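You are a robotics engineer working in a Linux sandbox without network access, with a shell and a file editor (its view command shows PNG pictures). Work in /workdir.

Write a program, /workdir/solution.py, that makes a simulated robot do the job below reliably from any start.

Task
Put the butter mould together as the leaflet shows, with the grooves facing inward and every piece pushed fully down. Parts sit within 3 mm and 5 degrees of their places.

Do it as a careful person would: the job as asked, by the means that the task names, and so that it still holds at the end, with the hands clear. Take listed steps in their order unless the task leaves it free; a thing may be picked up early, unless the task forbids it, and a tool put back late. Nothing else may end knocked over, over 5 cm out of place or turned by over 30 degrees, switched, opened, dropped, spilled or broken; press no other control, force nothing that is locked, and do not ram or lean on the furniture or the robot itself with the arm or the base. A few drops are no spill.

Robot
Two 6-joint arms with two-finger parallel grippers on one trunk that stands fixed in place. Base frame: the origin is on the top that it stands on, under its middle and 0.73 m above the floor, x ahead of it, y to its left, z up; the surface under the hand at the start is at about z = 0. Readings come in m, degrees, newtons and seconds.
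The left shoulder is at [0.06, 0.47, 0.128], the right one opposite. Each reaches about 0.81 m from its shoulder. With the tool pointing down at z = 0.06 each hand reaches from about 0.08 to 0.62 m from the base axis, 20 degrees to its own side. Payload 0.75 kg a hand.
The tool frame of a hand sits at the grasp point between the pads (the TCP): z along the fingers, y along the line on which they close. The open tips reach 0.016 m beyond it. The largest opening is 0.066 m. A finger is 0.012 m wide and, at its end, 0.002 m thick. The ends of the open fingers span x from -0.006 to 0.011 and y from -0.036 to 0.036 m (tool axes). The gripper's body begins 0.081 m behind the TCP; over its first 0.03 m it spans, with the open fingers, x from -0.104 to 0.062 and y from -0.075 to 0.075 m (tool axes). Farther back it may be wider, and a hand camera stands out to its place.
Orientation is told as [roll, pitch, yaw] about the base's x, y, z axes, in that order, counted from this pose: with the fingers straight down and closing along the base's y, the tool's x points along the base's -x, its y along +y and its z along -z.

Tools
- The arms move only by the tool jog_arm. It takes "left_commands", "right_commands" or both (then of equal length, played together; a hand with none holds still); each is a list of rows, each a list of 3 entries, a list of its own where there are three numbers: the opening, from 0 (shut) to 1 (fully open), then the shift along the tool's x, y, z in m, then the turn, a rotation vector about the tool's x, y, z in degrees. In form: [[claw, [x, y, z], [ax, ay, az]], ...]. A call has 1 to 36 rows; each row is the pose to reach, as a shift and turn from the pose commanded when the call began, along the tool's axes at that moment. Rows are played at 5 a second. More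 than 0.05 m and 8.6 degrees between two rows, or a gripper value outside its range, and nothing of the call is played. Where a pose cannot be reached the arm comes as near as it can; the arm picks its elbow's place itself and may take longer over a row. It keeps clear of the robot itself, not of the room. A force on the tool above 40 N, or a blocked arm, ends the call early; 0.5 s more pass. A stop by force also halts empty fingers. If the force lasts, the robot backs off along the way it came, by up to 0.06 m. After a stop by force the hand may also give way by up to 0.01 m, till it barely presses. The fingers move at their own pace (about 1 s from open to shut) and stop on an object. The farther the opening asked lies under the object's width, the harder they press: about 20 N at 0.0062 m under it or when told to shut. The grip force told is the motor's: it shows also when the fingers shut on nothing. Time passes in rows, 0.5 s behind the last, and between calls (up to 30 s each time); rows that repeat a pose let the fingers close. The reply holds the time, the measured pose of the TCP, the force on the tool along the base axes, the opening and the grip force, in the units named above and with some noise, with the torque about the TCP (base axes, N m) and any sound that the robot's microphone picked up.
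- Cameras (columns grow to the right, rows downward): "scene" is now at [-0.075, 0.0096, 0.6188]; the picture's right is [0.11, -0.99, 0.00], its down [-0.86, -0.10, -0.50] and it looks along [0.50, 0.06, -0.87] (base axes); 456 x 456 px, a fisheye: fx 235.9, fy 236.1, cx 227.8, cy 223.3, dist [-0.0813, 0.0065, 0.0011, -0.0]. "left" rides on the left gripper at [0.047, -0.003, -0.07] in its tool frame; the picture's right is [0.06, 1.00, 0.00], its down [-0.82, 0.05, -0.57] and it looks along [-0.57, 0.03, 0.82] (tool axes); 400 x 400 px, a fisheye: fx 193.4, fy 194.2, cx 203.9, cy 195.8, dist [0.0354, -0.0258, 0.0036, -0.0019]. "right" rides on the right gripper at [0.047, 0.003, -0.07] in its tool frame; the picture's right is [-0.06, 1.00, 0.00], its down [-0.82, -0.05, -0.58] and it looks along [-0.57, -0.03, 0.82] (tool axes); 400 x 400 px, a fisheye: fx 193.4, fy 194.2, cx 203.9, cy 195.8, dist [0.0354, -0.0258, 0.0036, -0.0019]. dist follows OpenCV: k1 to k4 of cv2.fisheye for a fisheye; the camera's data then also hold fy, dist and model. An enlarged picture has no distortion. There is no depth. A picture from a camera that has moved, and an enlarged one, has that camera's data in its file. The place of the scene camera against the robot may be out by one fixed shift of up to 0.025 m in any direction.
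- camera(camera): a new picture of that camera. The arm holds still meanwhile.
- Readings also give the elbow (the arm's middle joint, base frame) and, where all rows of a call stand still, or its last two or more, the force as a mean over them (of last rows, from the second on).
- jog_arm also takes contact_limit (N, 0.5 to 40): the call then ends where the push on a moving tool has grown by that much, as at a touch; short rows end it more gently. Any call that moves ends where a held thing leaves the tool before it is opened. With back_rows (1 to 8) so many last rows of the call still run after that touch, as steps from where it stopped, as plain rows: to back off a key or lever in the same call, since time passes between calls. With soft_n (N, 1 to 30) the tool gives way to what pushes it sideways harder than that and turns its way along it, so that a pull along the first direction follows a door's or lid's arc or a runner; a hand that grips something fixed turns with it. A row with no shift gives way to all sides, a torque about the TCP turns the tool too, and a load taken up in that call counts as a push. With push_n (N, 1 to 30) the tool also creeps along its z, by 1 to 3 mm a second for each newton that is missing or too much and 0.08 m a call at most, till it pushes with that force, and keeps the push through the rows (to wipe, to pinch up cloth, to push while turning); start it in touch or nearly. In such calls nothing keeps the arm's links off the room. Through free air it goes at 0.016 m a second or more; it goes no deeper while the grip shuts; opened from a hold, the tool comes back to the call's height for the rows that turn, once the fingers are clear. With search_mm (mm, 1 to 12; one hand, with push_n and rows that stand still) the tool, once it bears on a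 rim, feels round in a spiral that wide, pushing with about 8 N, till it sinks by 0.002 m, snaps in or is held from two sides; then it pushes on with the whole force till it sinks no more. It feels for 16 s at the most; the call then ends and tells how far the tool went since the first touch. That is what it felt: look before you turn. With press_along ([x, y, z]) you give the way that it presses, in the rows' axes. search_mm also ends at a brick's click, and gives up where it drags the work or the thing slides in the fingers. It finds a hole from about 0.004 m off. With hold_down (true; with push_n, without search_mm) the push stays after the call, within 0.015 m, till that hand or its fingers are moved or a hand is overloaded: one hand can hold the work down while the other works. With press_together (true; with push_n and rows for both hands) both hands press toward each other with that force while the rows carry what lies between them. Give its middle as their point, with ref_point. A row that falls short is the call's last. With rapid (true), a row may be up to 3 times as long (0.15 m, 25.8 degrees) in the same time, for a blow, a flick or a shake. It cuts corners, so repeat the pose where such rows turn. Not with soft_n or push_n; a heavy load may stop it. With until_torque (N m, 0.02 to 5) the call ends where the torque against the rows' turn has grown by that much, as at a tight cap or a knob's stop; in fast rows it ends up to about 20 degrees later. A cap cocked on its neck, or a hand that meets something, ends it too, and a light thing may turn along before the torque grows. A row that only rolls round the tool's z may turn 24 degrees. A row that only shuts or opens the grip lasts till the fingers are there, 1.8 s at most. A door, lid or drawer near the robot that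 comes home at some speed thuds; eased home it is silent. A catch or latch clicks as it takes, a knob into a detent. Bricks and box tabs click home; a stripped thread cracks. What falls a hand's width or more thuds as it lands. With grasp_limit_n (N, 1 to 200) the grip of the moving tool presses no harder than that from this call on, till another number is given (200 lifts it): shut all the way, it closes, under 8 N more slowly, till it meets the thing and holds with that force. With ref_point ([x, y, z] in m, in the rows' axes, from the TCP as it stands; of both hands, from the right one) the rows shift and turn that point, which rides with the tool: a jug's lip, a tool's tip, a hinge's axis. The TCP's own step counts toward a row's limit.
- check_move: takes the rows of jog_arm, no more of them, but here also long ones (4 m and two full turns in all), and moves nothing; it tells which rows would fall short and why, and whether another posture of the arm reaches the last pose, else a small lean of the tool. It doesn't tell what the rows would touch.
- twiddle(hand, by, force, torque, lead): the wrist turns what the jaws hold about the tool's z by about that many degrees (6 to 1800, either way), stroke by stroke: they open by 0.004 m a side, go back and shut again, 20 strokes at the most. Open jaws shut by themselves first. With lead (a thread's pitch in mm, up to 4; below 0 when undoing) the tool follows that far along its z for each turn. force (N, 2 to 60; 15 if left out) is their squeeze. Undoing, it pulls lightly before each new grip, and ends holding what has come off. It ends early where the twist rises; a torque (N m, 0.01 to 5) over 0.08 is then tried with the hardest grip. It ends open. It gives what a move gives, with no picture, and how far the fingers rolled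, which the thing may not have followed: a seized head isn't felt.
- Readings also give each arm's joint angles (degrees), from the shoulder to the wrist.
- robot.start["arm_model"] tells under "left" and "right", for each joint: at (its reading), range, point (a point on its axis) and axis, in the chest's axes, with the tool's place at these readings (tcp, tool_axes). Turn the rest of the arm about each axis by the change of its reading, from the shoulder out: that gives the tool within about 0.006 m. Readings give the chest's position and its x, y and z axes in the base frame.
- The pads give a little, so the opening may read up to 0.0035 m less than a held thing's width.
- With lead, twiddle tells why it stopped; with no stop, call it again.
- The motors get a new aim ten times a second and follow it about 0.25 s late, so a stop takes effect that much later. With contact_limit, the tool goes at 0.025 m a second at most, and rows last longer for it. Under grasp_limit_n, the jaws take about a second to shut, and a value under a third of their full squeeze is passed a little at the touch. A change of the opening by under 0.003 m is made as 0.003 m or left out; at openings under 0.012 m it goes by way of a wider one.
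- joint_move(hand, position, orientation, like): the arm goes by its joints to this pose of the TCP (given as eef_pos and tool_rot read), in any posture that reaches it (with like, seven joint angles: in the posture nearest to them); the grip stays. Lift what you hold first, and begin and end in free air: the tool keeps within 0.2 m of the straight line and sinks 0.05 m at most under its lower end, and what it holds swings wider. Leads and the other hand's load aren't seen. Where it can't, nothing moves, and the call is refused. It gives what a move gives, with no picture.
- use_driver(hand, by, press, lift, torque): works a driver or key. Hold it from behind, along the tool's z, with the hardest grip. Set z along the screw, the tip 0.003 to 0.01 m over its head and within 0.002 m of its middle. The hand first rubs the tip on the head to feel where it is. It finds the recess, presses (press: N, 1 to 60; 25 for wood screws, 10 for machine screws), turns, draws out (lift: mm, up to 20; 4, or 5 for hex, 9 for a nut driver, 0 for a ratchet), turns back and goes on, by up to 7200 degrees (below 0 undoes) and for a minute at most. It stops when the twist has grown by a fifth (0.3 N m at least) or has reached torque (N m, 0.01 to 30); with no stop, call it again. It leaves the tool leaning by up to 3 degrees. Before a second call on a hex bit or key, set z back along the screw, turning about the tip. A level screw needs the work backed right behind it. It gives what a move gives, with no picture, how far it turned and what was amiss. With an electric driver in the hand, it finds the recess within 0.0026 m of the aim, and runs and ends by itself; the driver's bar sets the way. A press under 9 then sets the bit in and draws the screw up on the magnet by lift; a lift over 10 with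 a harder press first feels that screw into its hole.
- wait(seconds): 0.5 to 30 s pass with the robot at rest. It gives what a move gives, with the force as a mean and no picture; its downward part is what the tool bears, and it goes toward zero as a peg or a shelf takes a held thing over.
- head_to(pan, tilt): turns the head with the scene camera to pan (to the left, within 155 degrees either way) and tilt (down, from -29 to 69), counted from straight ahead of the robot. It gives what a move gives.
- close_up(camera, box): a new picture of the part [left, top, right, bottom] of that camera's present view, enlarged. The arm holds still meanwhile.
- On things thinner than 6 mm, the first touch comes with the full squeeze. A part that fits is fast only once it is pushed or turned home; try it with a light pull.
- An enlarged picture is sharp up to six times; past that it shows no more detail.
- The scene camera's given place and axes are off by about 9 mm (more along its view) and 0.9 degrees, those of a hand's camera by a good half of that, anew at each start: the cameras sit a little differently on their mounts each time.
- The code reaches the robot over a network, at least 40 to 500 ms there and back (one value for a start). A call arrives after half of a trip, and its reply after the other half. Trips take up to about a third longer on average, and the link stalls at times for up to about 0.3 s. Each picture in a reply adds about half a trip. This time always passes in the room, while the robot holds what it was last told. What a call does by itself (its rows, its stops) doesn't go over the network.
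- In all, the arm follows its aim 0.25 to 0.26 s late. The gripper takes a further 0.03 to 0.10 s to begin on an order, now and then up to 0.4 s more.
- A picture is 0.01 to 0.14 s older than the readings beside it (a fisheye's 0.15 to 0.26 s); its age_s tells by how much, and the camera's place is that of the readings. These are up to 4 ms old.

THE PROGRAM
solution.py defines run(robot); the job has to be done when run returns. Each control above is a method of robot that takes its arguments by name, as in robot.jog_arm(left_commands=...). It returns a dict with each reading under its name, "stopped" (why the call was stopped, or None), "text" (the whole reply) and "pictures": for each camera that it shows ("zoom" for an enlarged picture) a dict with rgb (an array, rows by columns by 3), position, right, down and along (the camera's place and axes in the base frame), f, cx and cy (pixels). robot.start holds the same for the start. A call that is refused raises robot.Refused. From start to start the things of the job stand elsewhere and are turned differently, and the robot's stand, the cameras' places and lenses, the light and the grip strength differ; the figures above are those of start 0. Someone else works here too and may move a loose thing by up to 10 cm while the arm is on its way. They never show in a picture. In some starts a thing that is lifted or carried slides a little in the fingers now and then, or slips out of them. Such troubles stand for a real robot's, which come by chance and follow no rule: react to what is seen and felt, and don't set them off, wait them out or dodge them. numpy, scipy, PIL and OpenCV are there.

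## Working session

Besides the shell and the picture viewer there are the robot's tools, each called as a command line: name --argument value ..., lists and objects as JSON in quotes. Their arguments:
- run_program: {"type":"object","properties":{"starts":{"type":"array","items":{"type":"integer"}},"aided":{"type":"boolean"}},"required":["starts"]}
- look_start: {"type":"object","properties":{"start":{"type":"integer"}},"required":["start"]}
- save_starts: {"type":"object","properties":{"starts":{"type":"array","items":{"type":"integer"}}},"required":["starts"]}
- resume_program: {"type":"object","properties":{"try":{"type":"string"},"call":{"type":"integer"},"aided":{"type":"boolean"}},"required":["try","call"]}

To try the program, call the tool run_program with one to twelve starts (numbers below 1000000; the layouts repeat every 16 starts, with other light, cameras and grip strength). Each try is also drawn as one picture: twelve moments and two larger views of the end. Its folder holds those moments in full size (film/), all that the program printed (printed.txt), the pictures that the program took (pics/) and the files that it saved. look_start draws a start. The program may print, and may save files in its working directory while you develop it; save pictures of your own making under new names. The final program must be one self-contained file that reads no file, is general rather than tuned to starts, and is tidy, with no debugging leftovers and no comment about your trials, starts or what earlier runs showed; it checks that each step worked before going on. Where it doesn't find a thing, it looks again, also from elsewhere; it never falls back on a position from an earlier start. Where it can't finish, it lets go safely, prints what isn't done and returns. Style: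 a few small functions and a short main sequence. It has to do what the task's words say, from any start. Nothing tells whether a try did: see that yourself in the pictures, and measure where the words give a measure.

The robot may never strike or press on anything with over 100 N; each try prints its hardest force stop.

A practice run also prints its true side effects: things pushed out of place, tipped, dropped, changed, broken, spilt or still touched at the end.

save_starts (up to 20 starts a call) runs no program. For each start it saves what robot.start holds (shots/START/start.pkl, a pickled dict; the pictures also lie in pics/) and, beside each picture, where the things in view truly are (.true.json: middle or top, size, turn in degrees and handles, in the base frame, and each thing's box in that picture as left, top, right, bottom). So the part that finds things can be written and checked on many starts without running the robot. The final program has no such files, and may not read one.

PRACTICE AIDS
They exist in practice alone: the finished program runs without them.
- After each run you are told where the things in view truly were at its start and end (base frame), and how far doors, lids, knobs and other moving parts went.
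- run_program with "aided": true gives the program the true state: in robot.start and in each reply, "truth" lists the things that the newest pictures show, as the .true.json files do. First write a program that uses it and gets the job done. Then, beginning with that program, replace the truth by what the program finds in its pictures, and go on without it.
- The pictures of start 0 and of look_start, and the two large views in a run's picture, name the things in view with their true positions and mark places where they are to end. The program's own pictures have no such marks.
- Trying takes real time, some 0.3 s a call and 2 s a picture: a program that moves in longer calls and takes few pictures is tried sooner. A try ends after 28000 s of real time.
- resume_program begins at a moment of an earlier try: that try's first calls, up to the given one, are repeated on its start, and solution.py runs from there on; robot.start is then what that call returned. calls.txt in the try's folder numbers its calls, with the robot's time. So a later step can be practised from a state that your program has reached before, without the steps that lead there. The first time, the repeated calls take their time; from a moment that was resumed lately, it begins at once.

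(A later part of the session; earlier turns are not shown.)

```bash
cd /workdir && cat src/e_plan.py src/c_arm.py
```

```text
# ---------------------------------------------------------------- planning grasps and carries

Grasp = namedtuple('Grasp', 'tool width opening depth cost')
Way = namedtuple('Way', 'cost arm grasp pose')
# For a pinch from the top: height of the fingertips, width there, and how far off the middle it may be, in mm.
PINCHES = {LONG_BOARD: (34, 14, 36), END_BOARD: (32, 10, 20), YOKE: (37.6, 18, 28), PRESSER: (37, 26, 0)}
LIFT = 40 * MM
TABLE_TOP = Frame('table', shape=TABLE)


def encloses(shape, tool, width):
    """Whether nearly shut fingers have a part between them without touching it, even if they are a little off."""
    hands = [piece for s in SIDES for piece in gripper(Frame('hand', tool @ shift(5 * MM * s)), width)]
    return clearance(hands, [Frame('part', shape=shape)]) > 0


@lru_cache(None)
def grasps(shape):
    """Ways to pinch a part from its top, in its own frame."""
    height, width, aside = MM * np.array(PINCHES[shape])
    spins, found = range(0, 360, 30 if shape is PRESSER else 180), []
    for along, spin, tilt in itertools.product({0, -aside, aside}, spins, DEG * np.arange(-60, 61, 10)):
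        tool = shift(along, 0, height) @ turn('z', spin * DEG) @ turn('y', tilt) @ FINGERS_DOWN @ shift(*-FINGERTIP)
        depth = (shape.high[2] - height) / np.cos(tilt) + 5 * MM * abs(np.tan(tilt))
        if encloses(shape, tool, width + 12 * MM):
            found.append(Grasp(tool, width, width + 18 * MM, depth, 2.0 * bool(along)))
    return found


def odd_grasps(part):
    """Random ways to pinch any two opposite faces of a part as it lies."""
    shape, down, way_in = part.shape, -part.pose[2, :3], np.arange(0, 0.09, 1 * MM)
    for _ in range(6000):
        (low, high), axis = RANDOM.choice(shape.corners)[[0, -1]], RANDOM.integers(3)
        across, width = np.eye(3)[axis] * RANDOM.choice(SIDES), (high - low)[axis]
        tip = (low + high) / 2 + RANDOM.uniform(-1, 1, 3) * (1 - abs(across)) * ((high - low) / 2 - 3 * MM).clip(0)
        tool = shift(*tip)
        tool[:3, :3] = Rotation.align_vectors([across, down], [(0, 1, 0), (0, 0, 1)], [np.inf, 1])[0].as_matrix()
        tool = tool @ turn('y', RANDOM.uniform(-40, 40) * DEG)
        depth = way_in[shape.distance(tip - np.outer(way_in, tool[:3, 2])) < 2 * MM].max()
        opening = min(width + RANDOM.uniform(8, 18) * MM, FULL_OPENING)
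        lever = norm(np.cross(tip - shape.points.mean(0), across))
        if opening - width > 5 * MM and depth > 8 * MM:
            cost = (lever / (33 * MM)) ** 2 + 10 * MM / (opening - width) + (12 * MM / depth) ** 2
            yield Grasp(tool @ shift(*-FINGERTIP), width, opening, depth, cost)


def lean_of(tool):
    """The angle between the fingers and straight down."""
    return np.arccos(np.clip(-tool[2, 2], -1, 1))


def drawn_back(tool, grasp, gap):
    return tool @ shift(z=-grasp.depth - gap)


def stations(arm, pose, grasp, rise):
    """Joint readings for holding a part at a pose, for holding it above, and for coming off it."""
    tool = pose @ grasp.tool
    return np.array([arm.joints(p) for p in (tool, shift(z=rise) @ tool, drawn_back(tool, grasp, 30 * MM))])


def reach_cost(arm, pose, grasp, rise):
    """How awkward it is for an arm to take or leave a part at a pose."""
    lean = lean_of(pose @ grasp.tool)
    if lean > 65 * DEG:
        return np.inf
    q = stations(arm, pose, grasp, rise)
    if not within_reach(q) or q[:, 2].min() < 18 * DEG or abs(q - q[0]).max() > 50 * DEG:
        return np.inf
    return ((lean / (30 * DEG)) ** 2 + (25 * DEG / q[:, 2].min()) ** 2
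            + max(0, abs(q[0, 5]) / DEG - 155) / 5 + max(0, 25 - abs(q[0, 4]) / DEG) / 5)


def fits(bench, arm, part, pose, grasp, rise):
    """Whether the arm can take or leave a part at a pose without touching anything else."""
    others = [t for t in bench.things if t is not part] + bench.fixtures + [TABLE_TOP]
    bodies = (arm.body(q, grasp.opening - 4 * MM) for q in stations(arm, pose, grasp, rise))
    return all(clearance(body[:3], others) > 10 * MM and clearance(body[3:], others) > 0.5 * MM for body in bodies)


def holds_at(bench, pose, choice):
    """(cost, arm, grasp) for each grasp that an arm reaches. Grasps like those that failed cost more."""
    def penalty(grasp):
        return 2 * sum(norm(step_between(pose @ grasp.tool, tool) / spread(15, 20)) < 1 for tool in bench.failed)
    rated = [(reach_cost(arm, pose, grasp, LIFT) / 2 + grasp.cost + penalty(grasp), arm, grasp)
             for arm in bench.arms for grasp in choice]
    return sorted((hold for hold in rated if hold[0] < np.inf), key=first)


def free_holds(bench, part, pose, choice):
    return ((cost, arm, grasp) for cost, arm, grasp in holds_at(bench, pose, choice)
            if encloses(part.shape, grasp.tool, grasp.opening) and fits(bench, arm, part, pose, grasp, LIFT))


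def present_hold(arm):
    return 0, arm, arm.grasp._replace(tool=inv(arm.held.pose) @ arm.hand.pose)


def best_carry(bench, part, holds, targets, rise):
    ways = [Way(cost + reach_cost(arm, pose, grasp, rise), arm, grasp, pose)
            for cost, arm, grasp in holds for pose in targets]
    return next((way for way in sorted(ways, key=first)[:20]
                 if way.cost < np.inf and fits(bench, way.arm, part, way.pose, way.grasp, rise)), None)


def relays(bench, part, holds, attitude):
    """Ways to set a part down on free spots of the table."""
    others = [t for t in bench.things if t is not part] + bench.fixtures
    for x, y, yaw in RANDOM.uniform([0.1, -0.3, -np.pi], [0.5, 0.3, np.pi], (1000 if holds else 0, 3)):
        spot = shift(x, y) @ turn('z', yaw) @ part.shape.resting(attitude)
        way = clearance([Frame('spot', spot, shape=part.shape)], others) > 20 * MM and best_carry(
            bench, part, holds, [spot], LIFT)
        if way:
            yield way


def plan(bench, part, holds, seats, rise):
    """The next carry for a part: to one of its seats, or to a spot from where a seat is in easier reach."""
    direct = best_carry(bench, part, holds, seats, rise)
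    if direct and direct.cost < 4:
        return direct
    options = [(direct.cost - 2, direct)] if direct else []
    central = [grasp for grasp in grasps(part.shape) if not grasp.cost]
    for way in itertools.islice(relays(bench, part, holds[:12], np.eye(4)), 25):
        onward = best_carry(bench, part, holds_at(bench, way.pose, central), seats, rise)
        if onward and fits(bench, onward.arm, part, way.pose, onward.grasp, LIFT):
            options.append((way.cost + onward.cost, way))
    return min(options, key=first, default=(0, None))[1]


def meeting(bench, part, giver, hold):
    """The way for the other hand to take a part by its top, somewhere in the air, from the hand that holds it."""
    taker, side, ways = bench.other(giver), np.sign(giver.shoulder[1]), []
    for grasp in grasps(part.shape):
        fingers, tilt = [hold.tool[:3, 2], grasp.tool[:3, 2]], lean_of(grasp.tool) / DEG
        if tilt < 45 and -0.6 < np.dot(*fingers) < 0.6 and clearance(
                *(gripper(Frame('hand', g.tool), g.opening) for g in (hold, grasp))) > 6 * MM:
            between = shift(0.3, 0, 0.24)
            between[:3, :3] = Rotation.align_vectors([(0, -side, -1), (0, side, -1)], fingers)[0].as_matrix()
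            for pose in (nudged(between, step) for step in RANDOM.normal(size=(8, 6)) * spread(40, 15)):
                cost = reach_cost(giver, pose, hold, 0) + reach_cost(taker, pose, grasp, 0)
                ways.append(Way(cost + 2 * grasp.cost + (tilt / 20) ** 2, taker, grasp, pose))
    obstacles = [t for t in bench.things if t is not part] + bench.fixtures + [TABLE_TOP]
    for way in sorted((way for way in ways if way.cost < np.inf), key=first)[:30]:
        giving, taking = (arm.body(arm.joints(way.pose @ g.tool)) for arm, g in ((giver, hold), (taker, way.grasp)))
        if (clearance(giving + taking + [Frame('load', way.pose, shape=part.shape)], obstacles) > 30 * MM
                and min(clearance(giving[:2], taking), clearance(giving, taking[:2])) > 30 * MM):
            return way
    return None


def shoves(bench, part, choice):
    """Random ways for the fingertips to push a part sideways, rated by how well it can be pinched afterwards."""
    others = [t for t in bench.things if t is not part] + bench.fixtures
    middle, corners = apply(part.pose, part.shape.middle), apply(part.pose, part.shape.corners)
    least = min(clearance([part], others), 0) - 2 * MM
    for heading, length, tilt in RANDOM.uniform([-np.pi, 0.04, -30 * DEG], [np.pi, 0.16, 30 * DEG], (4000, 3)):
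        onward = turn('z', heading)[:3, 0]
        poses = [shift(*onward * along) @ part.pose for along in np.linspace(0, length, 8)]
        tip = middle + onward * (((corners - middle) @ onward).min() - 12 * MM)
        tool = shift(*tip[:2], corners[..., 2].min() + 4 * MM) @ turn('z', heading + RANDOM.choice([0, np.pi]))
        grasp = Grasp(inv(part.pose) @ tool @ turn('y', tilt) @ FINGERS_DOWN @ shift(*-FINGERTIP), 0, 14 * MM, 0.03, 0)
        arm = bench.arms[RANDOM.integers(2)]
        cost = max(reach_cost(arm, pose, grasp, 0) for pose in poses) / 2 + 15 * length
        if cost < 5 and all(clearance([Frame('part', pose, shape=part.shape)], others) > least
                            and fits(bench, arm, part, pose, grasp, 0) for pose in poses):
            yield Way(cost + next(free_holds(bench, part, poses[-1], choice), [30])[0], arm, grasp, poses[-1])


# ---------------------------------------------------------------- moving about

LEVERS = np.array([5, 5, 3, 2, 2.5, 1.2])


def waypoints(arm, goal):
    """Joint readings above both ends of a move, and some at random in between."""
    ends, lift = (arm.q, goal), np.array([0, -1, 0, 0, 1, 0]) * DEG
    stops = [arm.joints(shift(z=z) @ arm.tool_at(q)) for q in ends for z in (0.03, 0.07, 0.12, 0.18)]
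    stops += [q + k * lift for q in ends for k in (6, 14, 22)]
    for _ in range(50):
        detour = RANDOM.uniform([-25, -40, -25, 0, 0, -50], [25, 0, 35, 0, 0, 50]) * DEG
        detour[4] = -detour[1] - detour[2]
        stops.append(arm.q + RANDOM.uniform(-0.2, 1.2, 6).clip(0, 1) * (goal - arm.q) + detour)
    return [q for q in stops if within_reach(q)]


def route(bench, arm, goal):
    """The shortest chain of waypoints to a goal that keeps clear of everything."""
    other = bench.other(arm)
    obstacles = bench.things + bench.fixtures + [TABLE_TOP] + other.body() + other.load(other.q)

    def room(q):
        return clearance(arm.body(q)[1:] + arm.load(q), obstacles)
    stops = np.array([arm.q, goal] + [q for q in waypoints(arm, goal) if room(q) > 24 * MM])
    ends = np.r_[room(arm.q), room(goal), np.ones(len(stops) - 2)]
    needed = np.minimum(np.minimum.outer(ends, ends) - 2 * MM, 22 * MM)
    lengths = norm((stops[:, None] - stops) * LEVERS, axis=2)
    costs = 0.3 + lengths * (1 + (22 * MM - needed) / (10 * MM))

    @lru_cache(None)
    def blocked(a, b):
        along = RANDOM.permutation(np.linspace(stops[a], stops[b], 3 + int(lengths[a, b] / 0.15)))
        return any(room(q) < needed[a, b] for q in along)
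    while (onward := dijkstra(costs, indices=1, return_predecessors=True)[1])[0] > 0:
        path = [0]
        while path[-1] != 1:
            path.append(onward[path[-1]])
        leg = next((leg for leg in zip(path, path[1:]) if blocked(*leg)), None)
        if not leg:
            return stops[path[1:]]
        costs[leg] = costs[leg[::-1]] = np.inf
    raise Trouble(f'no free way for the {arm.name} arm')


def travel(bench, arm, goal):
    for stop in route(bench, arm, goal):
        for q in np.linspace(arm.q, stop, 2 + int(abs(stop - arm.q).max() / (100 * DEG)))[1:]:
            arm.swing(q)


def park(bench, arm):
    aside = arm.joints(shift(0.3, np.sign(arm.shoulder[1]) * 0.5, 0.24) @ FINGERS_DOWN)
    if abs(arm.q - aside).max() > 6 * DEG:
        travel(bench, arm, aside)


def viewpoint(arm, point, bearing, elevation, distance, above=20 * DEG):
    """Joint readings that put a point in the hand's picture, by an angle beyond its fingertips."""
    tool = turn('z', bearing) @ turn('y', elevation - 55 * DEG - above) @ FINGERS_DOWN
    ray = np.array([np.cos(bearing) * np.cos(elevation), np.sin(bearing) * np.cos(elevation), -np.sin(elevation)])
    tool[:3, 3] = point - distance * ray - apply(tool, arm.camera.local[:3, 3])
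    return arm.joints(tool)


def watch(bench, arm, sight, busy, elevations, variety):
    """Brings an arm to where it sees a thing best, past the pieces of the busy arm. Tells whether it could."""
    middle, points = (apply(sight.pose, a) for a in (sight.shape.middle, sight.shape.outline))
    screens = [(t.shape, inv(t.pose)) for t in bench.things + bench.fixtures[:1] + busy]
    options = []
    for bearing, elevation, distance in itertools.product(range(0, 360, 15), elevations, (0.23, 0.3, 0.38)):
        q = viewpoint(arm, middle, bearing * DEG, elevation * DEG, distance)
        if within_reach(q) and q[2] > 20 * DEG and abs(q[4]) > 12 * DEG and abs(q[3]) < 80 * DEG:
            eye = (arm.tool_at(q) @ arm.camera.local)[:3, 3]
            slant = abs(np.sin(bearing * DEG - np.arctan2(sight.pose[1, 0], sight.pose[0, 0])))
            hidden = np.any([shape.hides(apply(back, eye), apply(back, points), 0) for shape, back in screens], 0)
            merit = (0.5 + min(slant, 0.8)) * np.cos(elevation * DEG) / distance ** 0.7 * (1 - hidden.mean()) ** 2
            options.append((merit * RANDOM.uniform(1, 1 + variety), q))
    obstacles = bench.things + bench.fixtures + [TABLE_TOP, sight] + busy
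    free = (q for _, q in sorted(options, key=first, reverse=True) if clearance(arm.body(q), obstacles) > 28 * MM)
    for q in itertools.islice(free, 3):
        try:
            travel(bench, arm, q)
            return True
        except Trouble as trouble:
            print('Trying another viewpoint:', trouble)
    return False


# ---------------------------------------------------------------- the arms

UPPER_ARM, FOREARM, WRIST, KINK = np.hypot(0.3, 0.06), 0.3, 0.2, np.arctan2(0.06, 0.3)
LIMITS = DEG * np.array([(-165, 165), (-85, 78), (8, 160), (-165, 165), (-100, 121), (-168, 168)])
FINGERS_DOWN = np.diag([-1.0, 1, -1, 1])
FULL_OPENING = 66 * MM
FINGERTIP = np.array([2.8, 0, 16]) * MM
FINGER = Shape([], rough=[block((-2, 8), (0, 2.3), (16, -45), (-25, 30), (5.5, 29)),
                          block((-25, 30), (5.5, 31), (-45, -78))], spacing=1.5 * MM)
PALM = Shape([], rough=[block((-28, 30), (-80, 80), (-78, -104)), block((30, 62), (-18, 18), (-72, -100)),
                        block((-110, -30), (-27, 27), (-92, -150)), block((-32, 32), (-36, 36), (-104, -200))])
LINKS = (Shape([], rough=[block((-60, 35), (-35, 35), (150, 335))]),
         Shape([], rough=[block((-35, 35), (-38, 38), (-30, 335))]))


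def finger_marks():
    """The finger with the three edges that outline it for its own hand's camera."""
    shape = Shape([], rough=[block((0, 1), (1, 2), (0, 1))])
    lines = MM * np.array([[(-14.5, 3.5, -20), (-1.65, 0, 16)], [(-1.65, 0, 16), (7.2, 0, 16)],
                           [(8.25, 1.9, 16), (15.4, 17.8, -20)]])
    shape.points = np.vstack([np.linspace(a, b, 30)[1:-1] for a, b in lines])
    shape.tangents = np.repeat([(b - a) / norm(b - a) for a, b in lines], 28, 0)
    return shape


def gripper(hand, opening, finger=FINGER):
    return [Frame('palm', None, hand, PALM, 2 * MM)] + [
        Frame('finger', np.diag([1.0, s, 1, 1]) @ shift(y=opening / 2), hand, finger, 1 * MM) for s in SIDES]


def link_poses(shoulder, q):
    upper = shift(*shoulder) @ turn('z', q[0]) @ turn('y', q[1])
    fore = upper @ shift(z=UPPER_ARM) @ turn('y', q[2])
    wrist = fore @ shift(z=FOREARM) @ turn('z', q[3]) @ turn('y', q[4]) @ turn('z', q[5])
    return upper, fore, wrist @ shift(z=WRIST)


def joints_for(shoulder, pose):
    """Joint angles for a tool pose; the elbow straightens where the pose is out of reach."""
    x, y, z = pose[:3, 3] - WRIST * pose[:3, 2] - shoulder
    waist = np.arctan2(y, x)
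    elbow = np.arccos(np.clip((x * x + y * y + z * z - UPPER_ARM ** 2 - FOREARM ** 2)
                              / (2 * UPPER_ARM * FOREARM), -1, 1))
    lean = (np.arctan2(np.hypot(x, y), z)
            - np.arctan2(FOREARM * np.sin(elbow), UPPER_ARM + FOREARM * np.cos(elbow)))
    rest = (turn('z', waist) @ turn('y', lean + elbow)).T @ pose
    side = 1 if abs(np.arctan2(rest[1, 2], rest[0, 2])) < 120 * DEG else -1
    return np.array([waist, lean, elbow, np.arctan2(side * rest[1, 2], side * rest[0, 2]),
                     side * np.arccos(np.clip(rest[2, 2], -1, 1)), np.arctan2(side * rest[2, 1], -side * rest[2, 0])])


def within_reach(q):
    return bool(((q > LIMITS[:, 0]) & (q < LIMITS[:, 1])).all())


def listed(values):
    return [float(v) for v in values]


class Arm:
    """One arm. `hand` is where its tool truly is: the readings, corrected by what its camera saw."""

    FRICTION = DEG * np.array([0.25, 0.4, 0.44, 0.11, 0.11, 0.24])
    BIAS_DOUBT = np.r_[DEG * np.array([0.7, 0.5, 0.5, 2.5, 2.5, 2.5]), MM * np.array([13, 13, 4])]
    GAP_DOUBT = spread(2.5, 0.55)

    def __init__(self, robot, name):
        self.robot, self.name = robot, name
        self.shoulder = np.add(robot.start['chest position'], robot.start['arm_model'][name]['point'][1])
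        self.hand = Frame(name + ' hand')
        self.grip = Frame(name + ' grip', shift(*FINGERTIP), self.hand)
        self.held, self.grasp, self.claw = None, None, 1.0
        self.bias, self.bias_doubt = np.zeros(9), np.diag(self.BIAS_DOUBT ** 2)
        self.gap, self.learnt_at = np.zeros(6), np.full(6, np.inf)
        self.droop = DEG * np.array([0, 0.75, 0.55, 0, 0, 0])
        self.read(robot.start)
        self.aim, self.lag = None, np.zeros(6)
        self.camera = Frame(name, inv(self.hand.pose) @ camera_pose(robot.start['pictures'][name]), self.hand)

    def read(self, reply):
        pose = shift(*reply[self.name + '_eef_pos'])
        pose[:3, :3] = Rotation.from_euler('xyz', reply[self.name + '_tool_rot'], degrees=True).as_matrix()
        self.q = joints_for(self.shoulder, pose @ FINGERS_DOWN)
        self.opening, self.support = reply[self.name + '_opening'], reply[self.name + '_force'][2]
        self.hand.local = self.tool_at(self.q)
        self.reply = reply

    def model(self, q, change=0):
        """The tool's pose by the joints' offsets and the shoulder's shift, as far as they are known."""
        bias = self.bias + change
        return link_poses(self.shoulder + bias[6:], q + bias[:6])[2]

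    def tool_at(self, q):
        return nudged(self.model(q), self.gap)

    def joints(self, pose):
        """The joint readings at which the tool truly has this pose."""
        return joints_for(self.shoulder + self.bias[6:], nudged(pose, -self.gap)) - self.bias[:6]

    def hand_doubt(self):
        """How the hand's pose depends on the bias, and the covariance of that pose."""
        slopes = np.array([step_between(self.model(self.q), self.model(self.q, d)) for d in 1e-5 * np.eye(9)]).T / 1e-5
        return slopes, slopes @ self.bias_doubt @ slopes.T + np.diag(self.GAP_DOUBT ** 2)

    def doubt(self):
        return np.sqrt(np.diag(self.hand_doubt()[1]))

    def learn(self):
        """Takes over the hand's seen pose; in a new posture it also improves the bias."""
        if abs(self.q - self.learnt_at).max() > 15 * DEG:
            slopes, doubt = self.hand_doubt()
            surprise = step_between(self.model(self.q), self.hand.pose)
            gain = self.bias_doubt @ slopes.T @ inv(doubt) / max(1, surprise @ inv(doubt) @ surprise / 16)
            self.bias, self.bias_doubt = self.bias + gain @ surprise, self.bias_doubt - gain @ slopes @ self.bias_doubt
            self.learnt_at = self.q
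        self.gap = step_between(self.model(self.q), self.hand.pose)

    def body(self, q=None, opening=None):
        """Links, palm and fingers, as they are or as they would be at other joint readings."""
        hand = self.hand if q is None else Frame('hand', self.tool_at(q))
        links = link_poses(self.shoulder, (self.q if q is None else q) + self.bias[:6])
        return ([Frame('link', pose, None, shape, 5 * MM) for pose, shape in zip(links, LINKS)]
                + gripper(hand, self.opening if opening is None else opening))

    def load(self, q):
        """The held part as it would be at these joint readings."""
        if not self.held:
            return []
        return [Frame('load', self.tool_at(q) @ inv(self.hand.pose) @ self.held.pose, shape=self.held.shape)]

    def finish(self, reply):
        self.read(reply)
        if reply['stopped']:
            self.aim = None
            raise Trouble(f'{self.name} arm stopped: {reply["stopped"]}')

    def command(self, aim):
        """Sends the motors to an aim, by the joints."""
        pose = link_poses(self.shoulder, aim)[2]
        mirror = -1 if self.name == 'left' else 1
        like = np.array([mirror * aim[0], aim[1] - KINK, 0, aim[2] + KINK, mirror * aim[3], aim[4], mirror * aim[5]])
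        angles = Rotation.from_matrix((pose @ FINGERS_DOWN)[:3, :3]).as_euler('xyz', degrees=True)
        try:
            reply = self.robot.joint_move(hand=self.name, position=listed(pose[:3, 3]),
                                          orientation=listed(angles), like=listed(like / DEG))
        except self.robot.Refused as refusal:
            raise Trouble(f'{self.name} arm refused to move: {refusal}') from refusal
        self.aim = aim
        self.finish(reply)

    def swing(self, q):
        """Goes by the joints to these readings, allowing for droop and friction."""
        travel = q - self.q
        self.lag = self.FRICTION * np.clip(travel / DEG, -1, 1)
        self.command(q - self.droop + self.lag)
        self.droop = np.where(abs(travel) > 1.5 * DEG, self.q - self.aim + self.lag, self.droop)

    def relax(self):
        """Stops pressing on anything."""
        self.swing(self.q)

    def glide(self, step, speed=0.05, **limits):
        """Moves the tool straight by a shift and turn along the base's axes, taking up the joints' play first."""
        if self.aim is None:
            self.relax()
        start, here = (link_poses(self.shoulder, q)[2] for q in (self.aim, self.aim - self.lag))
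        count = int(np.clip(np.ceil(max(norm(step[:3]) * 5 / speed, norm(step[3:]) / (4 * DEG))), 1, 30))
        path = np.array([joints_for(self.shoulder, nudged(here, share * step))
                         for share in np.linspace(0, 1, count + 1)])
        self.lag = np.where(abs(path[-1] - path[0]) > 0.1 * DEG, self.FRICTION * np.sign(path[-1] - path[0]), self.lag)
        self.aim = path[-1] + self.lag
        steps = [step_between(np.eye(4), inv(start) @ link_poses(self.shoulder, q + self.lag)[2]) for q in path]
        rows = [[float(self.claw), listed(s[:3]), listed(s[3:] / DEG)] for s in steps]
        self.finish(self.robot.jog_arm(**{self.name + '_commands': rows}, **limits))

    def open_to(self, width):
        self.claw = min(1, width / FULL_OPENING)
        self.glide(np.zeros(6))

    def arrive(self, pose, badness):
        """Comes down to a pose, again and again till the joints stop close enough to it."""
        q = self.joints(pose)
        away = self.joints(shift(z=12 * MM) @ pose) - q
        away = np.where(away < -0.02 * DEG, -1, 1) * np.maximum(abs(away), 2 * self.FRICTION + 0.5 * DEG)
        for attempt in range(7):
            self.lag = -self.FRICTION * np.sign(away)
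            aim = q - self.droop + self.lag
            self.command(aim + away)
            self.command(aim)
            print('   arrive', attempt, (step_between(pose, self.hand.pose) / spread(1, 1)).round(2), round(badness(), 2))  #D
            if (self.hand.pose - pose)[2, 3] > 8 * MM:
                raise Trouble(f'something is in the way of the {self.name} hand')
            self.droop = self.droop + (self.q - q) / (1.4 + 0.5 * attempt)
            if badness() < 1 + 0.15 * attempt:
                return
```

```bash
cd /workdir && cat src/a_geometry.py src/z_debug.py dev/smoke.py dev/sum.py dev/replay.py
```

```text
"""Puts the butter mould together: long boards, end boards, yokes, presser.

Every part is a model of blocks whose edges are fitted to the pictures. One hand
carries a part while the other watches it from the side.
"""
import itertools
from collections import namedtuple
from functools import lru_cache
from operator import itemgetter

import cv2
import numpy as np
from scipy.sparse.csgraph import dijkstra
from scipy.spatial.transform import Rotation

MM, DEG = 1e-3, np.pi / 180
inv, norm, first = np.linalg.inv, np.linalg.norm, itemgetter(0)
RANDOM = np.random.default_rng(0)


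class Trouble(Exception):
    """A step did not go as planned."""


# ---------------------------------------------------------------- geometry

def shift(x=0.0, y=0.0, z=0.0):
    pose = np.eye(4)
    pose[:3, 3] = x, y, z
    return pose


def turn(axis, angle):
    i, j = {'x': (1, 2), 'y': (2, 0), 'z': (0, 1)}[axis]
    pose = np.eye(4)
    pose[i, i] = pose[j, j] = np.cos(angle)
    pose[j, i], pose[i, j] = np.sin(angle), -np.sin(angle)
    return pose


def apply(pose, points):
    return points @ pose[:3, :3].T + pose[:3, 3]


def nudged(pose, step):
    """The pose shifted by step[:3] and turned about its own origin by step[3:]."""
    result = shift(*(pose[:3, 3] + step[:3]))
    result[:3, :3] = cv2.Rodrigues(np.array(step[3:], float))[0] @ pose[:3, :3]
    return result


def step_between(a, b):
    return np.r_[b[:3, 3] - a[:3, 3], Rotation.from_matrix(b[:3, :3] @ a[:3, :3].T).as_rotvec()]


def moved_about(pose, point, step):
    """The pose turned about one of its points instead."""
    return nudged(pose @ shift(*point), step) @ shift(*-point)


def tilt_of(pose):
    """The turn that brings the pose's steepest axis upright."""
    axis = max(pose[:3, :3].T, key=lambda a: abs(a[2]))
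    return np.r_[0, 0, 0, Rotation.align_vectors([[0, 0, np.sign(axis[2])]], [axis])[0].as_rotvec()]


def spread(mm, degrees, flat=False):
    """Uncertainty of a pose; a flat one keeps its height and stays level."""
    return np.repeat([mm * MM, degrees * DEG], 3) * ([1, 1, 1e-4, 1e-4, 1e-4, 1] if flat else 1)


def block(x, y, z, x_end=None, y_end=None):
    """Corners of a block from its ranges in mm; it may taper to other ranges at the second z."""
    faces = sorted([(z[0], x, y), (z[1], x_end or x, y_end or y)])
    return MM * np.array([[[(sorted(xs)[i], sorted(ys)[j], h) for h, xs, ys in faces]
                           for j in (0, 1)] for i in (0, 1)])


class Shape:
    """A union of blocks, with points along its edges. Rough blocks only hide and collide."""

    def __init__(self, blocks, rough=(), spacing=3 * MM):
        corners = np.array([*blocks, *rough])
        faces = np.stack([corners.take(side, axis) for axis in (1, 2, 3) for side in (0, 1)], 1)
        normals = np.cross(faces[:, :, 1, 1] - faces[:, :, 0, 0], faces[:, :, 1, 0] - faces[:, :, 0, 1])
        middles = faces.mean((2, 3))
        outward = np.sign(((middles - middles.mean(1, keepdims=True)) * normals).sum(2, keepdims=True))
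        normals *= outward / norm(normals, axis=2, keepdims=True)
        self.normals = normals.transpose(1, 0, 2).reshape(-1, 3)
        self.offsets = (normals * middles).sum(2).T.reshape(-1, 1)
        self.corners = corners.reshape(-1, 8, 3)
        self.low, self.high = corners.min((0, 1, 2, 3)), corners.max((0, 1, 2, 3))
        self.middle, self.radius = (self.low + self.high) / 2, norm(self.high - self.low) / 2
        self.points, self.tangents = self._edges(corners[:len(blocks)], normals, spacing)
        self.outline = self._edges(corners, normals, max(3 * spacing, self.radius / 12))[0]

    def _edges(self, corners, normals, spacing):
        found = [np.empty((0, 6))]
        for b, axis, i, j in itertools.product(range(len(corners)), range(3), (0, 1), (0, 1)):
            start, end = np.moveaxis(corners[b], axis, 0)[:, i, j]
            count = max(2, round(norm(end - start) / spacing))
            points = start + np.outer((np.arange(count) + 0.5) / count, end - start)
            m, n = (normals[b, 2 * other + side] for other, side in zip(np.delete(range(3), axis), (i, j)))
            filled = sum(self.distance(points + 5e-5 * (s * m + t * n)) < 0 for s in (-1, 1) for t in (-1, 1))
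            found.append(np.c_[points, np.tile((end - start) / norm(end - start), (count, 1))][filled % 2 == 1])
        return np.hsplit(np.vstack(found), 2)

    def bottom(self, pose):
        return apply(pose, self.corners)[..., 2].min()

    def resting(self, attitude):
        """The shape in an attitude, over the origin and touching the table."""
        return shift(*-apply(attitude, self.points.mean(0))[:2], -self.bottom(attitude)) @ attitude

    def distance(self, points):
        return (self.normals @ points.T - self.offsets).reshape(6, -1, len(points)).max(0).min(0)

    def hides(self, eye, points, margin):
        """Which points lie behind the shape, grown by the margin, as seen from the eye."""
        rate = self.normals @ (points - eye).T
        reach = (self.offsets + margin - (self.normals @ eye)[:, None]) / (rate + 1e-12)
        enter = np.where(rate + 1e-12 < 0, reach, -9).reshape(6, -1, len(points)).max(0)
        leave = np.where(rate + 1e-12 > 0, reach, 9).reshape(6, -1, len(points)).min(0)
        return ((enter < leave) & (enter > 0) & (enter < 0.998)).any(0)


class Frame:
    """A pose that hangs on a parent frame (None: the robot's base) and may carry a shape."""

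    def __init__(self, name, local=None, parent=None, shape=None, margin=-0.03 * MM):
        self.name, self.parent, self.shape, self.margin = name, parent, shape, margin
        self.local = self.home = np.eye(4) if local is None else local

    @property
    def parent_pose(self):
        return self.parent.pose if self.parent else np.eye(4)

    @property
    def pose(self):
        return self.parent_pose @ self.local

    @property
    def chain(self):
        return [self] + (self.parent.chain if self.parent else [])

    @property
    def lies_flat(self):
        return abs(self.pose[2, :3]).max() > 1 - 1e-5 and abs(self.shape.bottom(self.pose)) < 1 * MM

    def put(self, pose, parent=None):
        self.parent = parent
        self.local = self.home = inv(self.parent_pose) @ pose


def clearance(movers, obstacles):
    """The least gap between two lists of frames with shapes, up to 5 cm."""
    least = 0.05
    fixed = [(b.shape, inv(b.pose)) for b in obstacles]
    for a in movers:
        pose = a.pose
        for shape, back in fixed:
            relative = back @ pose
            middle = apply(relative, a.shape.middle)
            if norm(middle - middle.clip(shape.low, shape.high)) < a.shape.radius + least:
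                least = min(least, shape.distance(apply(relative, a.shape.outline)).min(),
                            a.shape.distance(apply(inv(relative), shape.outline)).min())
    return least


# ---------------------------------------------------------------- the things, in mm from their feet

SIDES = (-1, 1)
BASE = Shape(
    [block((-130, 130), (-75, 75), (0, 20)), block((-103, 103), (-26.75, 26.75), (20, 28)),
     block((-54, 54), (-26.5, 26.5), (28, 34))]
    + [block((-130, 130), (42.25 * s, 75 * s), (20, 28)) for s in SIDES]
    + [block((103 * s, 130 * s), (-42.25, 42.25), (20, 28)) for s in SIDES])
LONG_BOARD = Shape(
    [block((-54.25, 54.25), (-7, 7), (0, 60))]
    + [block((a * s, b * s), (face, 7), (0, top)) for s in SIDES for a, b, face, top in
       ((54.25, 65.75, -2, 60), (65.75, 71, -7, 60), (71, 91, -7, 52), (91, 102, -7, 60))])
END_BOARD = Shape([block((-31.5, 31.5), (-4.9, 4.9), (0.3, 51.7))], spacing=2 * MM)
YOKE = Shape([block((-42.7, 42.7), (-8.6, 8.6), (26.6, 50.6))]
             + [block((42.7 * s, 54.6 * s), (-8.6, 8.6), (0.3, 50.6)) for s in SIDES], spacing=2 * MM)
PRESSER = Shape(
    [block((-53.5, 53.5), (-26.5, 26.5), (0.5, 12.5)), block((-53.5, 53.5), (-41.5, 41.5), (12.5, 19))],
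    rough=[block((-13, 13), (-13, 13), (19, 50))], spacing=2 * MM)
RACK = Shape(
    [block((-115, 115), (-85, 85), (0, 6))]
    + [block((42 * s, 78 * s), y, (6, 16)) for s in SIDES
       for y in ((-85, -67.5), (-52, -8.5), (8.5, 53.5), (65.5, 85))])
LEAFLET = Shape([block((-210, 210), (-96, -93), (0, 120), y_end=(-27, -24))],
                rough=[block((-210, 210), (-27, -24), (120, 265), y_end=(56.4, 59.4))], spacing=5 * MM)
POLE = Shape([], rough=[block((-50, 50), (-50, 50), (0, 45)), block((-35, 32), (-30, 30), (45, 500), (-140, -80))])
ARM_FOOT = Shape([], rough=[block((-a, a), (-b, b), (0, top)) for a, b, top in (
    (102, 42, 10), (42, 102, 10), (76, 76, 10), (71, 30, 80), (30, 71, 80), (54, 54, 80), (40, 40, 150))]
    + [block((-200, -60), (-55, 55), (0, 70))])
TABLE = Shape([], rough=[block((-100, 800), (-700, 700), (-60, 0))])


# ================================================================ development wrapper
import pickle, time, traceback, builtins, copy
from PIL import Image
np.set_printoptions(precision=2, suppress=True, linewidth=170)
RESUME = None
_log = open('debug.txt', 'w'); _short = []
def print(*a):
    if a[0] == 'Setback:': a = ('TROUBLE',) + a[1:]
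    if str(a[0]).startswith(('Not in place', 'The mould is')): a = ('UNDONE', a[0])
    builtins.print(*a, file=_log, flush=True)
    if str(a[0]).split(' ')[0] in ('TROUBLE', 'UNDONE', 'Traceback', 'real', 'Giving', 'While'): builtins.print(*[str(x)[-400:] if a[0] == 'Traceback' else str(x)[:60] for x in a])
class Rec:
    def __init__(self, robot, first=0):
        self.robot = robot; self.log = [('start', {}, robot.start, 0)] + [None] * first; self.start = robot.start; self.Refused = robot.Refused
    def __getattr__(self, name):
        def call(**kw):
            t = time.time()
            try: r = getattr(self.robot, name)(**kw)
            except self.Refused as e:
                self.log.append((name, kw, {'refused': str(e)}, 0)); raise
            self.log.append((name, kw, r, time.time() - t))
            if r.get('stopped'): print('  [stopped]', len(self.log) - 1, r['stopped'])
            return r
        return call
def frames_of(b): return b.everything + [b.scene] + [f for a in b.arms for f in (a.hand, a.grip, a.camera)]
def snapshot(b):
    F = frames_of(b); ix = lambda f: None if f is None else F.index(f)
    plain = lambda o: {k: v for k, v in vars(o).items() if isinstance(v, (np.ndarray, float, int, bool)) or (k == 'aim')}
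    return copy.deepcopy(dict(frames=[(f.local, f.home, ix(f.parent)) for f in F], lost=[ix(t) for t in b.lost], bench=plain(b),
                              arms=[(dict(plain(a), grasp=a.grasp and tuple(a.grasp)), ix(a.held)) for a in b.arms]))
def restore(b, s):
    F = frames_of(b); s = copy.deepcopy(s); get = lambda i: None if i is None else F[i]
    for f, (l, h, p) in zip(F, s['frames']): f.local, f.home, f.parent = l, h, get(p)
    b.lost = {F[i] for i in s['lost']}; vars(b).update(s['bench'])
    for a, (d, h) in zip(b.arms, s['arms']): vars(a).update(d); a.held = get(h); a.grasp = a.grasp and Grasp(*(a.grasp if len(a.grasp) == 5 else a.grasp[:2] + (a.grasp[1] + .018,) + a.grasp[2:]))
def overlay(view, seen, size=500):
    scale = size / view.size[0]
    im = cv2.resize((255 * (np.clip(view.image, 0, 255) / 255) ** 0.75).astype(np.uint8), None, fx=scale, fy=scale, interpolation=cv2.INTER_CUBIC)
    for s in seen:
        if s.view is not view: continue
        _, _, off, noise = s.errors(3)
        for q, o, n in zip(s.now()[1], off, noise):
            cv2.circle(im, tuple(np.round(((q + .5) * scale - .5) * 16).astype(int)), 12, (0, 255, 0) if abs(o) < 2 * n else (255, 0, 255), -1, cv2.LINE_AA, 4)
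    return im
def describe(seen):
    views = list(dict.fromkeys(s.view for s in seen))
    return ' | '.join(v.camera.name + ' ' + ' '.join('%s %d/%.2f' % (s.thing.name[0], len(s.local), support([s])) for s in seen if s.view is v) for v in views)
SNAPS = {}
_look, _run, _survey, _solve, _overview = Bench.look, run, Bench.survey, Fit.solve, Bench.overview
_now = {}
def solve(self, *args):
    seen = _solve(self, *args)
    _now['fit'] = self, self.poses()
    return seen
def report(n):
    if 'fit' in _now:
        self, poses = _now.pop('fit'); seen = self.seen; kept = self.poses(); self.restore(poses)
        views = list(dict.fromkeys(s.view for s in seen))
        if views: Image.fromarray(np.hstack([overlay(v, seen) for v in views])).save(f'look_{n:03d}.jpg', quality=85)
        m = abs(self.moved()).reshape(-1, 6).max(1)
        print(f'    look {n}:', describe(seen), ' moved', ' '.join('%s %.1f' % (f.name, x) for f, x in zip(self.frames, m) if x > 2))
        self.restore(kept)
def look(self, arms, target, loose=None):
    n = len(self.robot.log) - 1; F = frames_of(self)
    SNAPS['look', n] = (snapshot(self), [self.arms.index(a) for a in arms], F.index(target), loose is not None)
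    try: return _look(self, arms, target, loose)
    finally: report(n)
def overview(self):
    _now['view'] = _overview(self); return _now['view']
def survey(self):
    n = len(self.robot.log) - 1; SNAPS['survey', n] = snapshot(self); before = {t: t.pose for t in self.everything}
    _survey(self); v = _now['view']; seen = sightings([v], self.things, self.known)
    Image.fromarray(overlay(v, seen, 1300)).save(f'survey_{n:03d}.jpg', quality=85)
    print(f'    survey {n}:', describe(seen), 'lost', [t.name for t in self.lost],
          [(t.name, step_between(before[t], t.pose) / spread(1, 1)) for t in self.things if (not t.parent) and 2.5 * MM < norm((before[t] - t.pose)[:3, 3]) and n > 12])
    return v
_take_stock, _identify, _guesses, _hunt, _check_grip, _travel, _get_clear = take_stock, Bench.identify, Bench.guesses, hunt, check_grip, travel, get_clear
def take_stock(bench):
    n = len(bench.robot.log) - 1; SNAPS['stock', n] = snapshot(bench); print('stock', n); save(bench.robot); return _take_stock(bench)
def euler(pose): return Rotation.from_matrix(pose[:3, :3]).as_euler('xyz', degrees=True).round()
def hunt(bench, thing, overview):
    n = len(bench.robot.log) - 1; SNAPS['hunt', n] = (snapshot(bench), bench.everything.index(thing)); print('HUNT', n, thing.name); _hunt(bench, thing, overview)
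def guesses(self, thing, view, last):
    t = time.process_time(); g = _guesses(self, thing, view, last)
    print('    guesses', view.camera.name, '%.0f s' % (time.process_time() - t), *[(p[:3, 3] / MM).round().tolist() + euler(p).tolist() for p in g[:2]]); return g
def identify(self, thing, guesses, overview, arm, view):
    n = len(self.robot.log) - 1; r = _identify(self, thing, guesses, overview, arm, view)
    group = self.group(thing); hand = Fit({arm.hand: arm.doubt() / 2}); solids = self.known + group
    seen = hand.solve([overview, view], group, solids); pixels = overview.project(apply(thing.pose, thing.shape.middle))[0].round().astype(int)
    big = np.pad(overlay(overview, seen, 2 * overview.size[0]), ((250, 250), (250, 250), (0, 0)))
    x, y = np.clip(2 * pixels, 0, 2 * overview.size - 1)
    Image.fromarray(np.hstack([big[y:y + 500, x:x + 500], cv2.resize(overlay(view, seen), (500, 500))])).save(f'hunt_{n:03d}.jpg', quality=85)
    print('IDENT', n, r, (thing.pose[:3, 3] / MM).round(), euler(thing.pose), 'bottom %.1f' % (thing.shape.bottom(thing.pose) / MM), describe(seen), 'merit %.2f' % (evidence(seen) / len(thing.shape.points)))
    hand.restore(hand.expected); return r
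DROP = 0
_dice = {}
def drop(bench, arm):
    rng = _dice['rng']; side = rng.normal(size=3) * 0.012 * rng.integers(0, 3); side = inv(arm.hand.pose)[:3, :3] @ (side * [1, 1, 0])
    rows = [[min(1.0, arm.opening / FULL_OPENING + 0.3), listed(side * k), [0, 0, 0]] for k in (0.7, 1.4, 2, 2, 2)]
    bench.robot.jog_arm(**{arm.name + '_commands': rows}); arm.read(bench.robot.jog_arm(**{arm.name + '_commands': [[0, [0, 0, 0], [0, 0, 0]]]})); arm.aim = None
    _dice['left'] -= 1; raise Trouble('DROPPED on purpose at %s' % (arm.hand.pose[:3, 3] / MM).round())
def travel(bench, arm, goal):
    rng = _dice['rng']
    if arm.held and _dice['left'] > 0 and rng.random() < DROP and arm.held not in _dice['had']:
        _dice['had'].append(arm.held); stops = route(bench, arm, goal); share = rng.choice([0, 0.1, 0.25, 0.4, 0.6]) * len(stops)
        for q in stops[:int(share)]: _travel(bench, arm, q)
        q = arm.q + (share % 1) * (stops[int(share)] - arm.q); arm.swing((arm.q + q) / 2); arm.swing(q); drop(bench, arm)
    _travel(bench, arm, goal)
Bench.look, Bench.survey, Fit.solve, Bench.overview, Bench.identify, Bench.guesses = look, survey, solve, overview, identify, guesses
def save(rb): pickle.dump(rb.log, open('log.pkl', 'wb')); pickle.dump(SNAPS, open('snaps.pkl', 'wb'))
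def run(robot):
    rb = Rec(robot, RESUME[1] if RESUME else 0); t = time.time(); c = time.process_time()
    _dice.update(rng=np.random.default_rng(int(robot.start['pictures']['scene']['rgb'].sum()) if not RESUME else 1), left=7, had=[])
    try:
        if RESUME:
            rb.start = pickle.load(open(f'/workdir/runs/{RESUME[0]}/log.pkl', 'rb'))[0][2]; rb.log[0] = ('start', {}, rb.start, 0)
            bench = Bench(rb); restore(bench, pickle.load(open(f'/workdir/runs/{RESUME[0]}/snaps.pkl', 'rb'))['stock', RESUME[1]])
            for _ in range(RESUME[2]):
                if not persist(bench, advance): break
            print('UNDONE', [p.name for p in undone(bench)])
        else:
            _run(rb)
    except Exception:
        print('Traceback', traceback.format_exc())
    finally:
        print('real %.0f s, cpu %.0f s, calls %d' % (time.time() - t, time.process_time() - c, len(rb.log))); save(rb)
SHOVE = False
_retrieve, _shoved = retrieve, []
def retrieve(bench, part):
    if SHOVE and part not in _shoved:
        _shoved.append(part); ways = list(itertools.islice(shoves(bench, part, list(odd_grasps(part))), 12))
        if ways: return shove(bench, part, min(ways, key=first))
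    _retrieve(bench, part)
MOVE = 0
_advance = advance
def advance(bench):
    rng = _dice['rng']
    if undone(bench) and not bench.setbacks and rng.random() < MOVE and not any(a.held for a in bench.arms):
        part = undone(bench)[0]; thing = part.chain[-1] if rng.random() < 0.65 else bench.base
        others = [t for t in bench.things if thing not in t.chain] + bench.fixtures; old = thing.local
        for _ in range(200):
            a, r = rng.uniform(0, 2 * np.pi), rng.choice([0.012, 0.025, 0.04, 0.06, 0.09])
            thing.local = nudged(old, np.array([r * np.cos(a), r * np.sin(a), 0, 0, 0, rng.choice([0, 0, 8, -15]) * DEG]))
            if clearance(bench.group(thing), others) > 0.01: break
        else: thing.local = old
        print('TROUBLE (belief of %s moved by %s)' % (thing.name, (step_between(old, thing.local) / spread(1, 1))[[0, 1, 5]].round())); bench.earlier = None
    return _advance(bench)
"""runs solution.py against a logged try as far as the calls agree"""
import sys,os,pickle,runpy
os.makedirs('/tmp/smoke',exist_ok=True); os.chdir('/tmp/smoke')
log=pickle.load(open(f'/workdir/runs/{sys.argv[1]}/log.pkl','rb'))
class Done(BaseException): pass
class Player:
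    Refused=KeyError
    start=log[0][2]; n=0
    def __getattr__(s,name):
        def call(**kw):
            for k in range(s.n+1,min(len(log),s.n+12,int(sys.argv[2]))):
                if log[k][0]==name and log[k][1].get('camera')==kw.get('camera'): s.n=k; return log[k][2]
            raise Done(s.n)
        return call
try: runpy.run_path('/workdir/solution.py')['run'](Player())
except Done as d: print('replayed to',d)
import sys,glob,re
nums=lambda t:[float(x) for x in re.findall(r'-?\d+\.\d*',t)]
for d in sorted(glob.glob('/workdir/runs/%s_start%s'%(sys.argv[1],sys.argv[2] if len(sys.argv)>2 else '*')),key=lambda d:int(re.findall(r'start(\d+)',d)[0])):
    out=[]
    for l in open(d+'/debug.txt'):
        t=l.strip()
        if t.startswith('PLAN'):
            w=t.split(); i=w.index('tilt'); out.append('|'+w[1][0].upper()+w[i-2][0]+w[i+1]+('(fallen %s)'%w[i+2] if 'fallen' in t else '(relay)' if nums(t)[-1]<.012 else ''))
        elif t.startswith('TROUBLE'): out.append('!'+t[8:60].replace('DROPPED on purpose at','DROP')+'!')
        elif t.startswith('stock'): last=t.split()[1]
        elif t.startswith('HUNT'): out.append('\n   HUNT@%s'%last)
        elif t.startswith('IDENT'): out.append('{'+re.sub(r'\s+',' ',t[6:]).replace('.]',']').replace('. ',' ')+'}')
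        elif t.startswith('MEET'): out.append('MEET')
        elif t.startswith('pick'): out.append('p')
        elif t.startswith('hover'): out.append('h')
        elif t.startswith('seat'): out.append('s' if nums(t)[2]<2.5 else 's(%s)'%' '.join('%.1f'%x for x in nums(t)[:3]))
        elif t.startswith('released'): out.append('R' if max(map(abs,nums(t)[:3]))<2 else 'R(%s)'%' '.join('%.1f'%x for x in nums(t)[:3]))
        elif t.startswith('lifted'):
            m=max(map(abs,nums(t)[1:])); out.append('L%.0f/%.1f'%(m,nums(t)[0]) if m>3.5 or nums(t)[0]<.7 else 'L')
        elif t.startswith(('UNDONE','Traceback','Giving')): out.append(t[:100])
    print(d.split('/')[-1],re.sub(r'(?<=\b[phsRL]) (?=[phsRL]\b)','',' '.join(out)))
from lib import *
import copy, time
_dbg=open('/workdir/src/z_debug.py').read()
exec(_dbg[_dbg.index('def frames_of'):_dbg.index('def overlay')]); exec(_dbg[_dbg.index('def describe'):_dbg.index('SNAPS = {}')])
class Player:
    Refused=RuntimeError
    def __init__(s,log,n): s.start=log[0][2]; s.log=log; s.n=n
    def __getattr__(s,name):
        def call(**kw):
            s.n+=1; assert s.log[s.n][0]==name,(s.log[s.n][0],name); return s.log[s.n][2]
        return call
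def snaps(run): return pickle.load(open(f'/workdir/runs/{run}/snaps.pkl','rb'))
def bench_at(log,snap,n):
    b=Bench(Player(log,n)); restore(b,snap); return b
```

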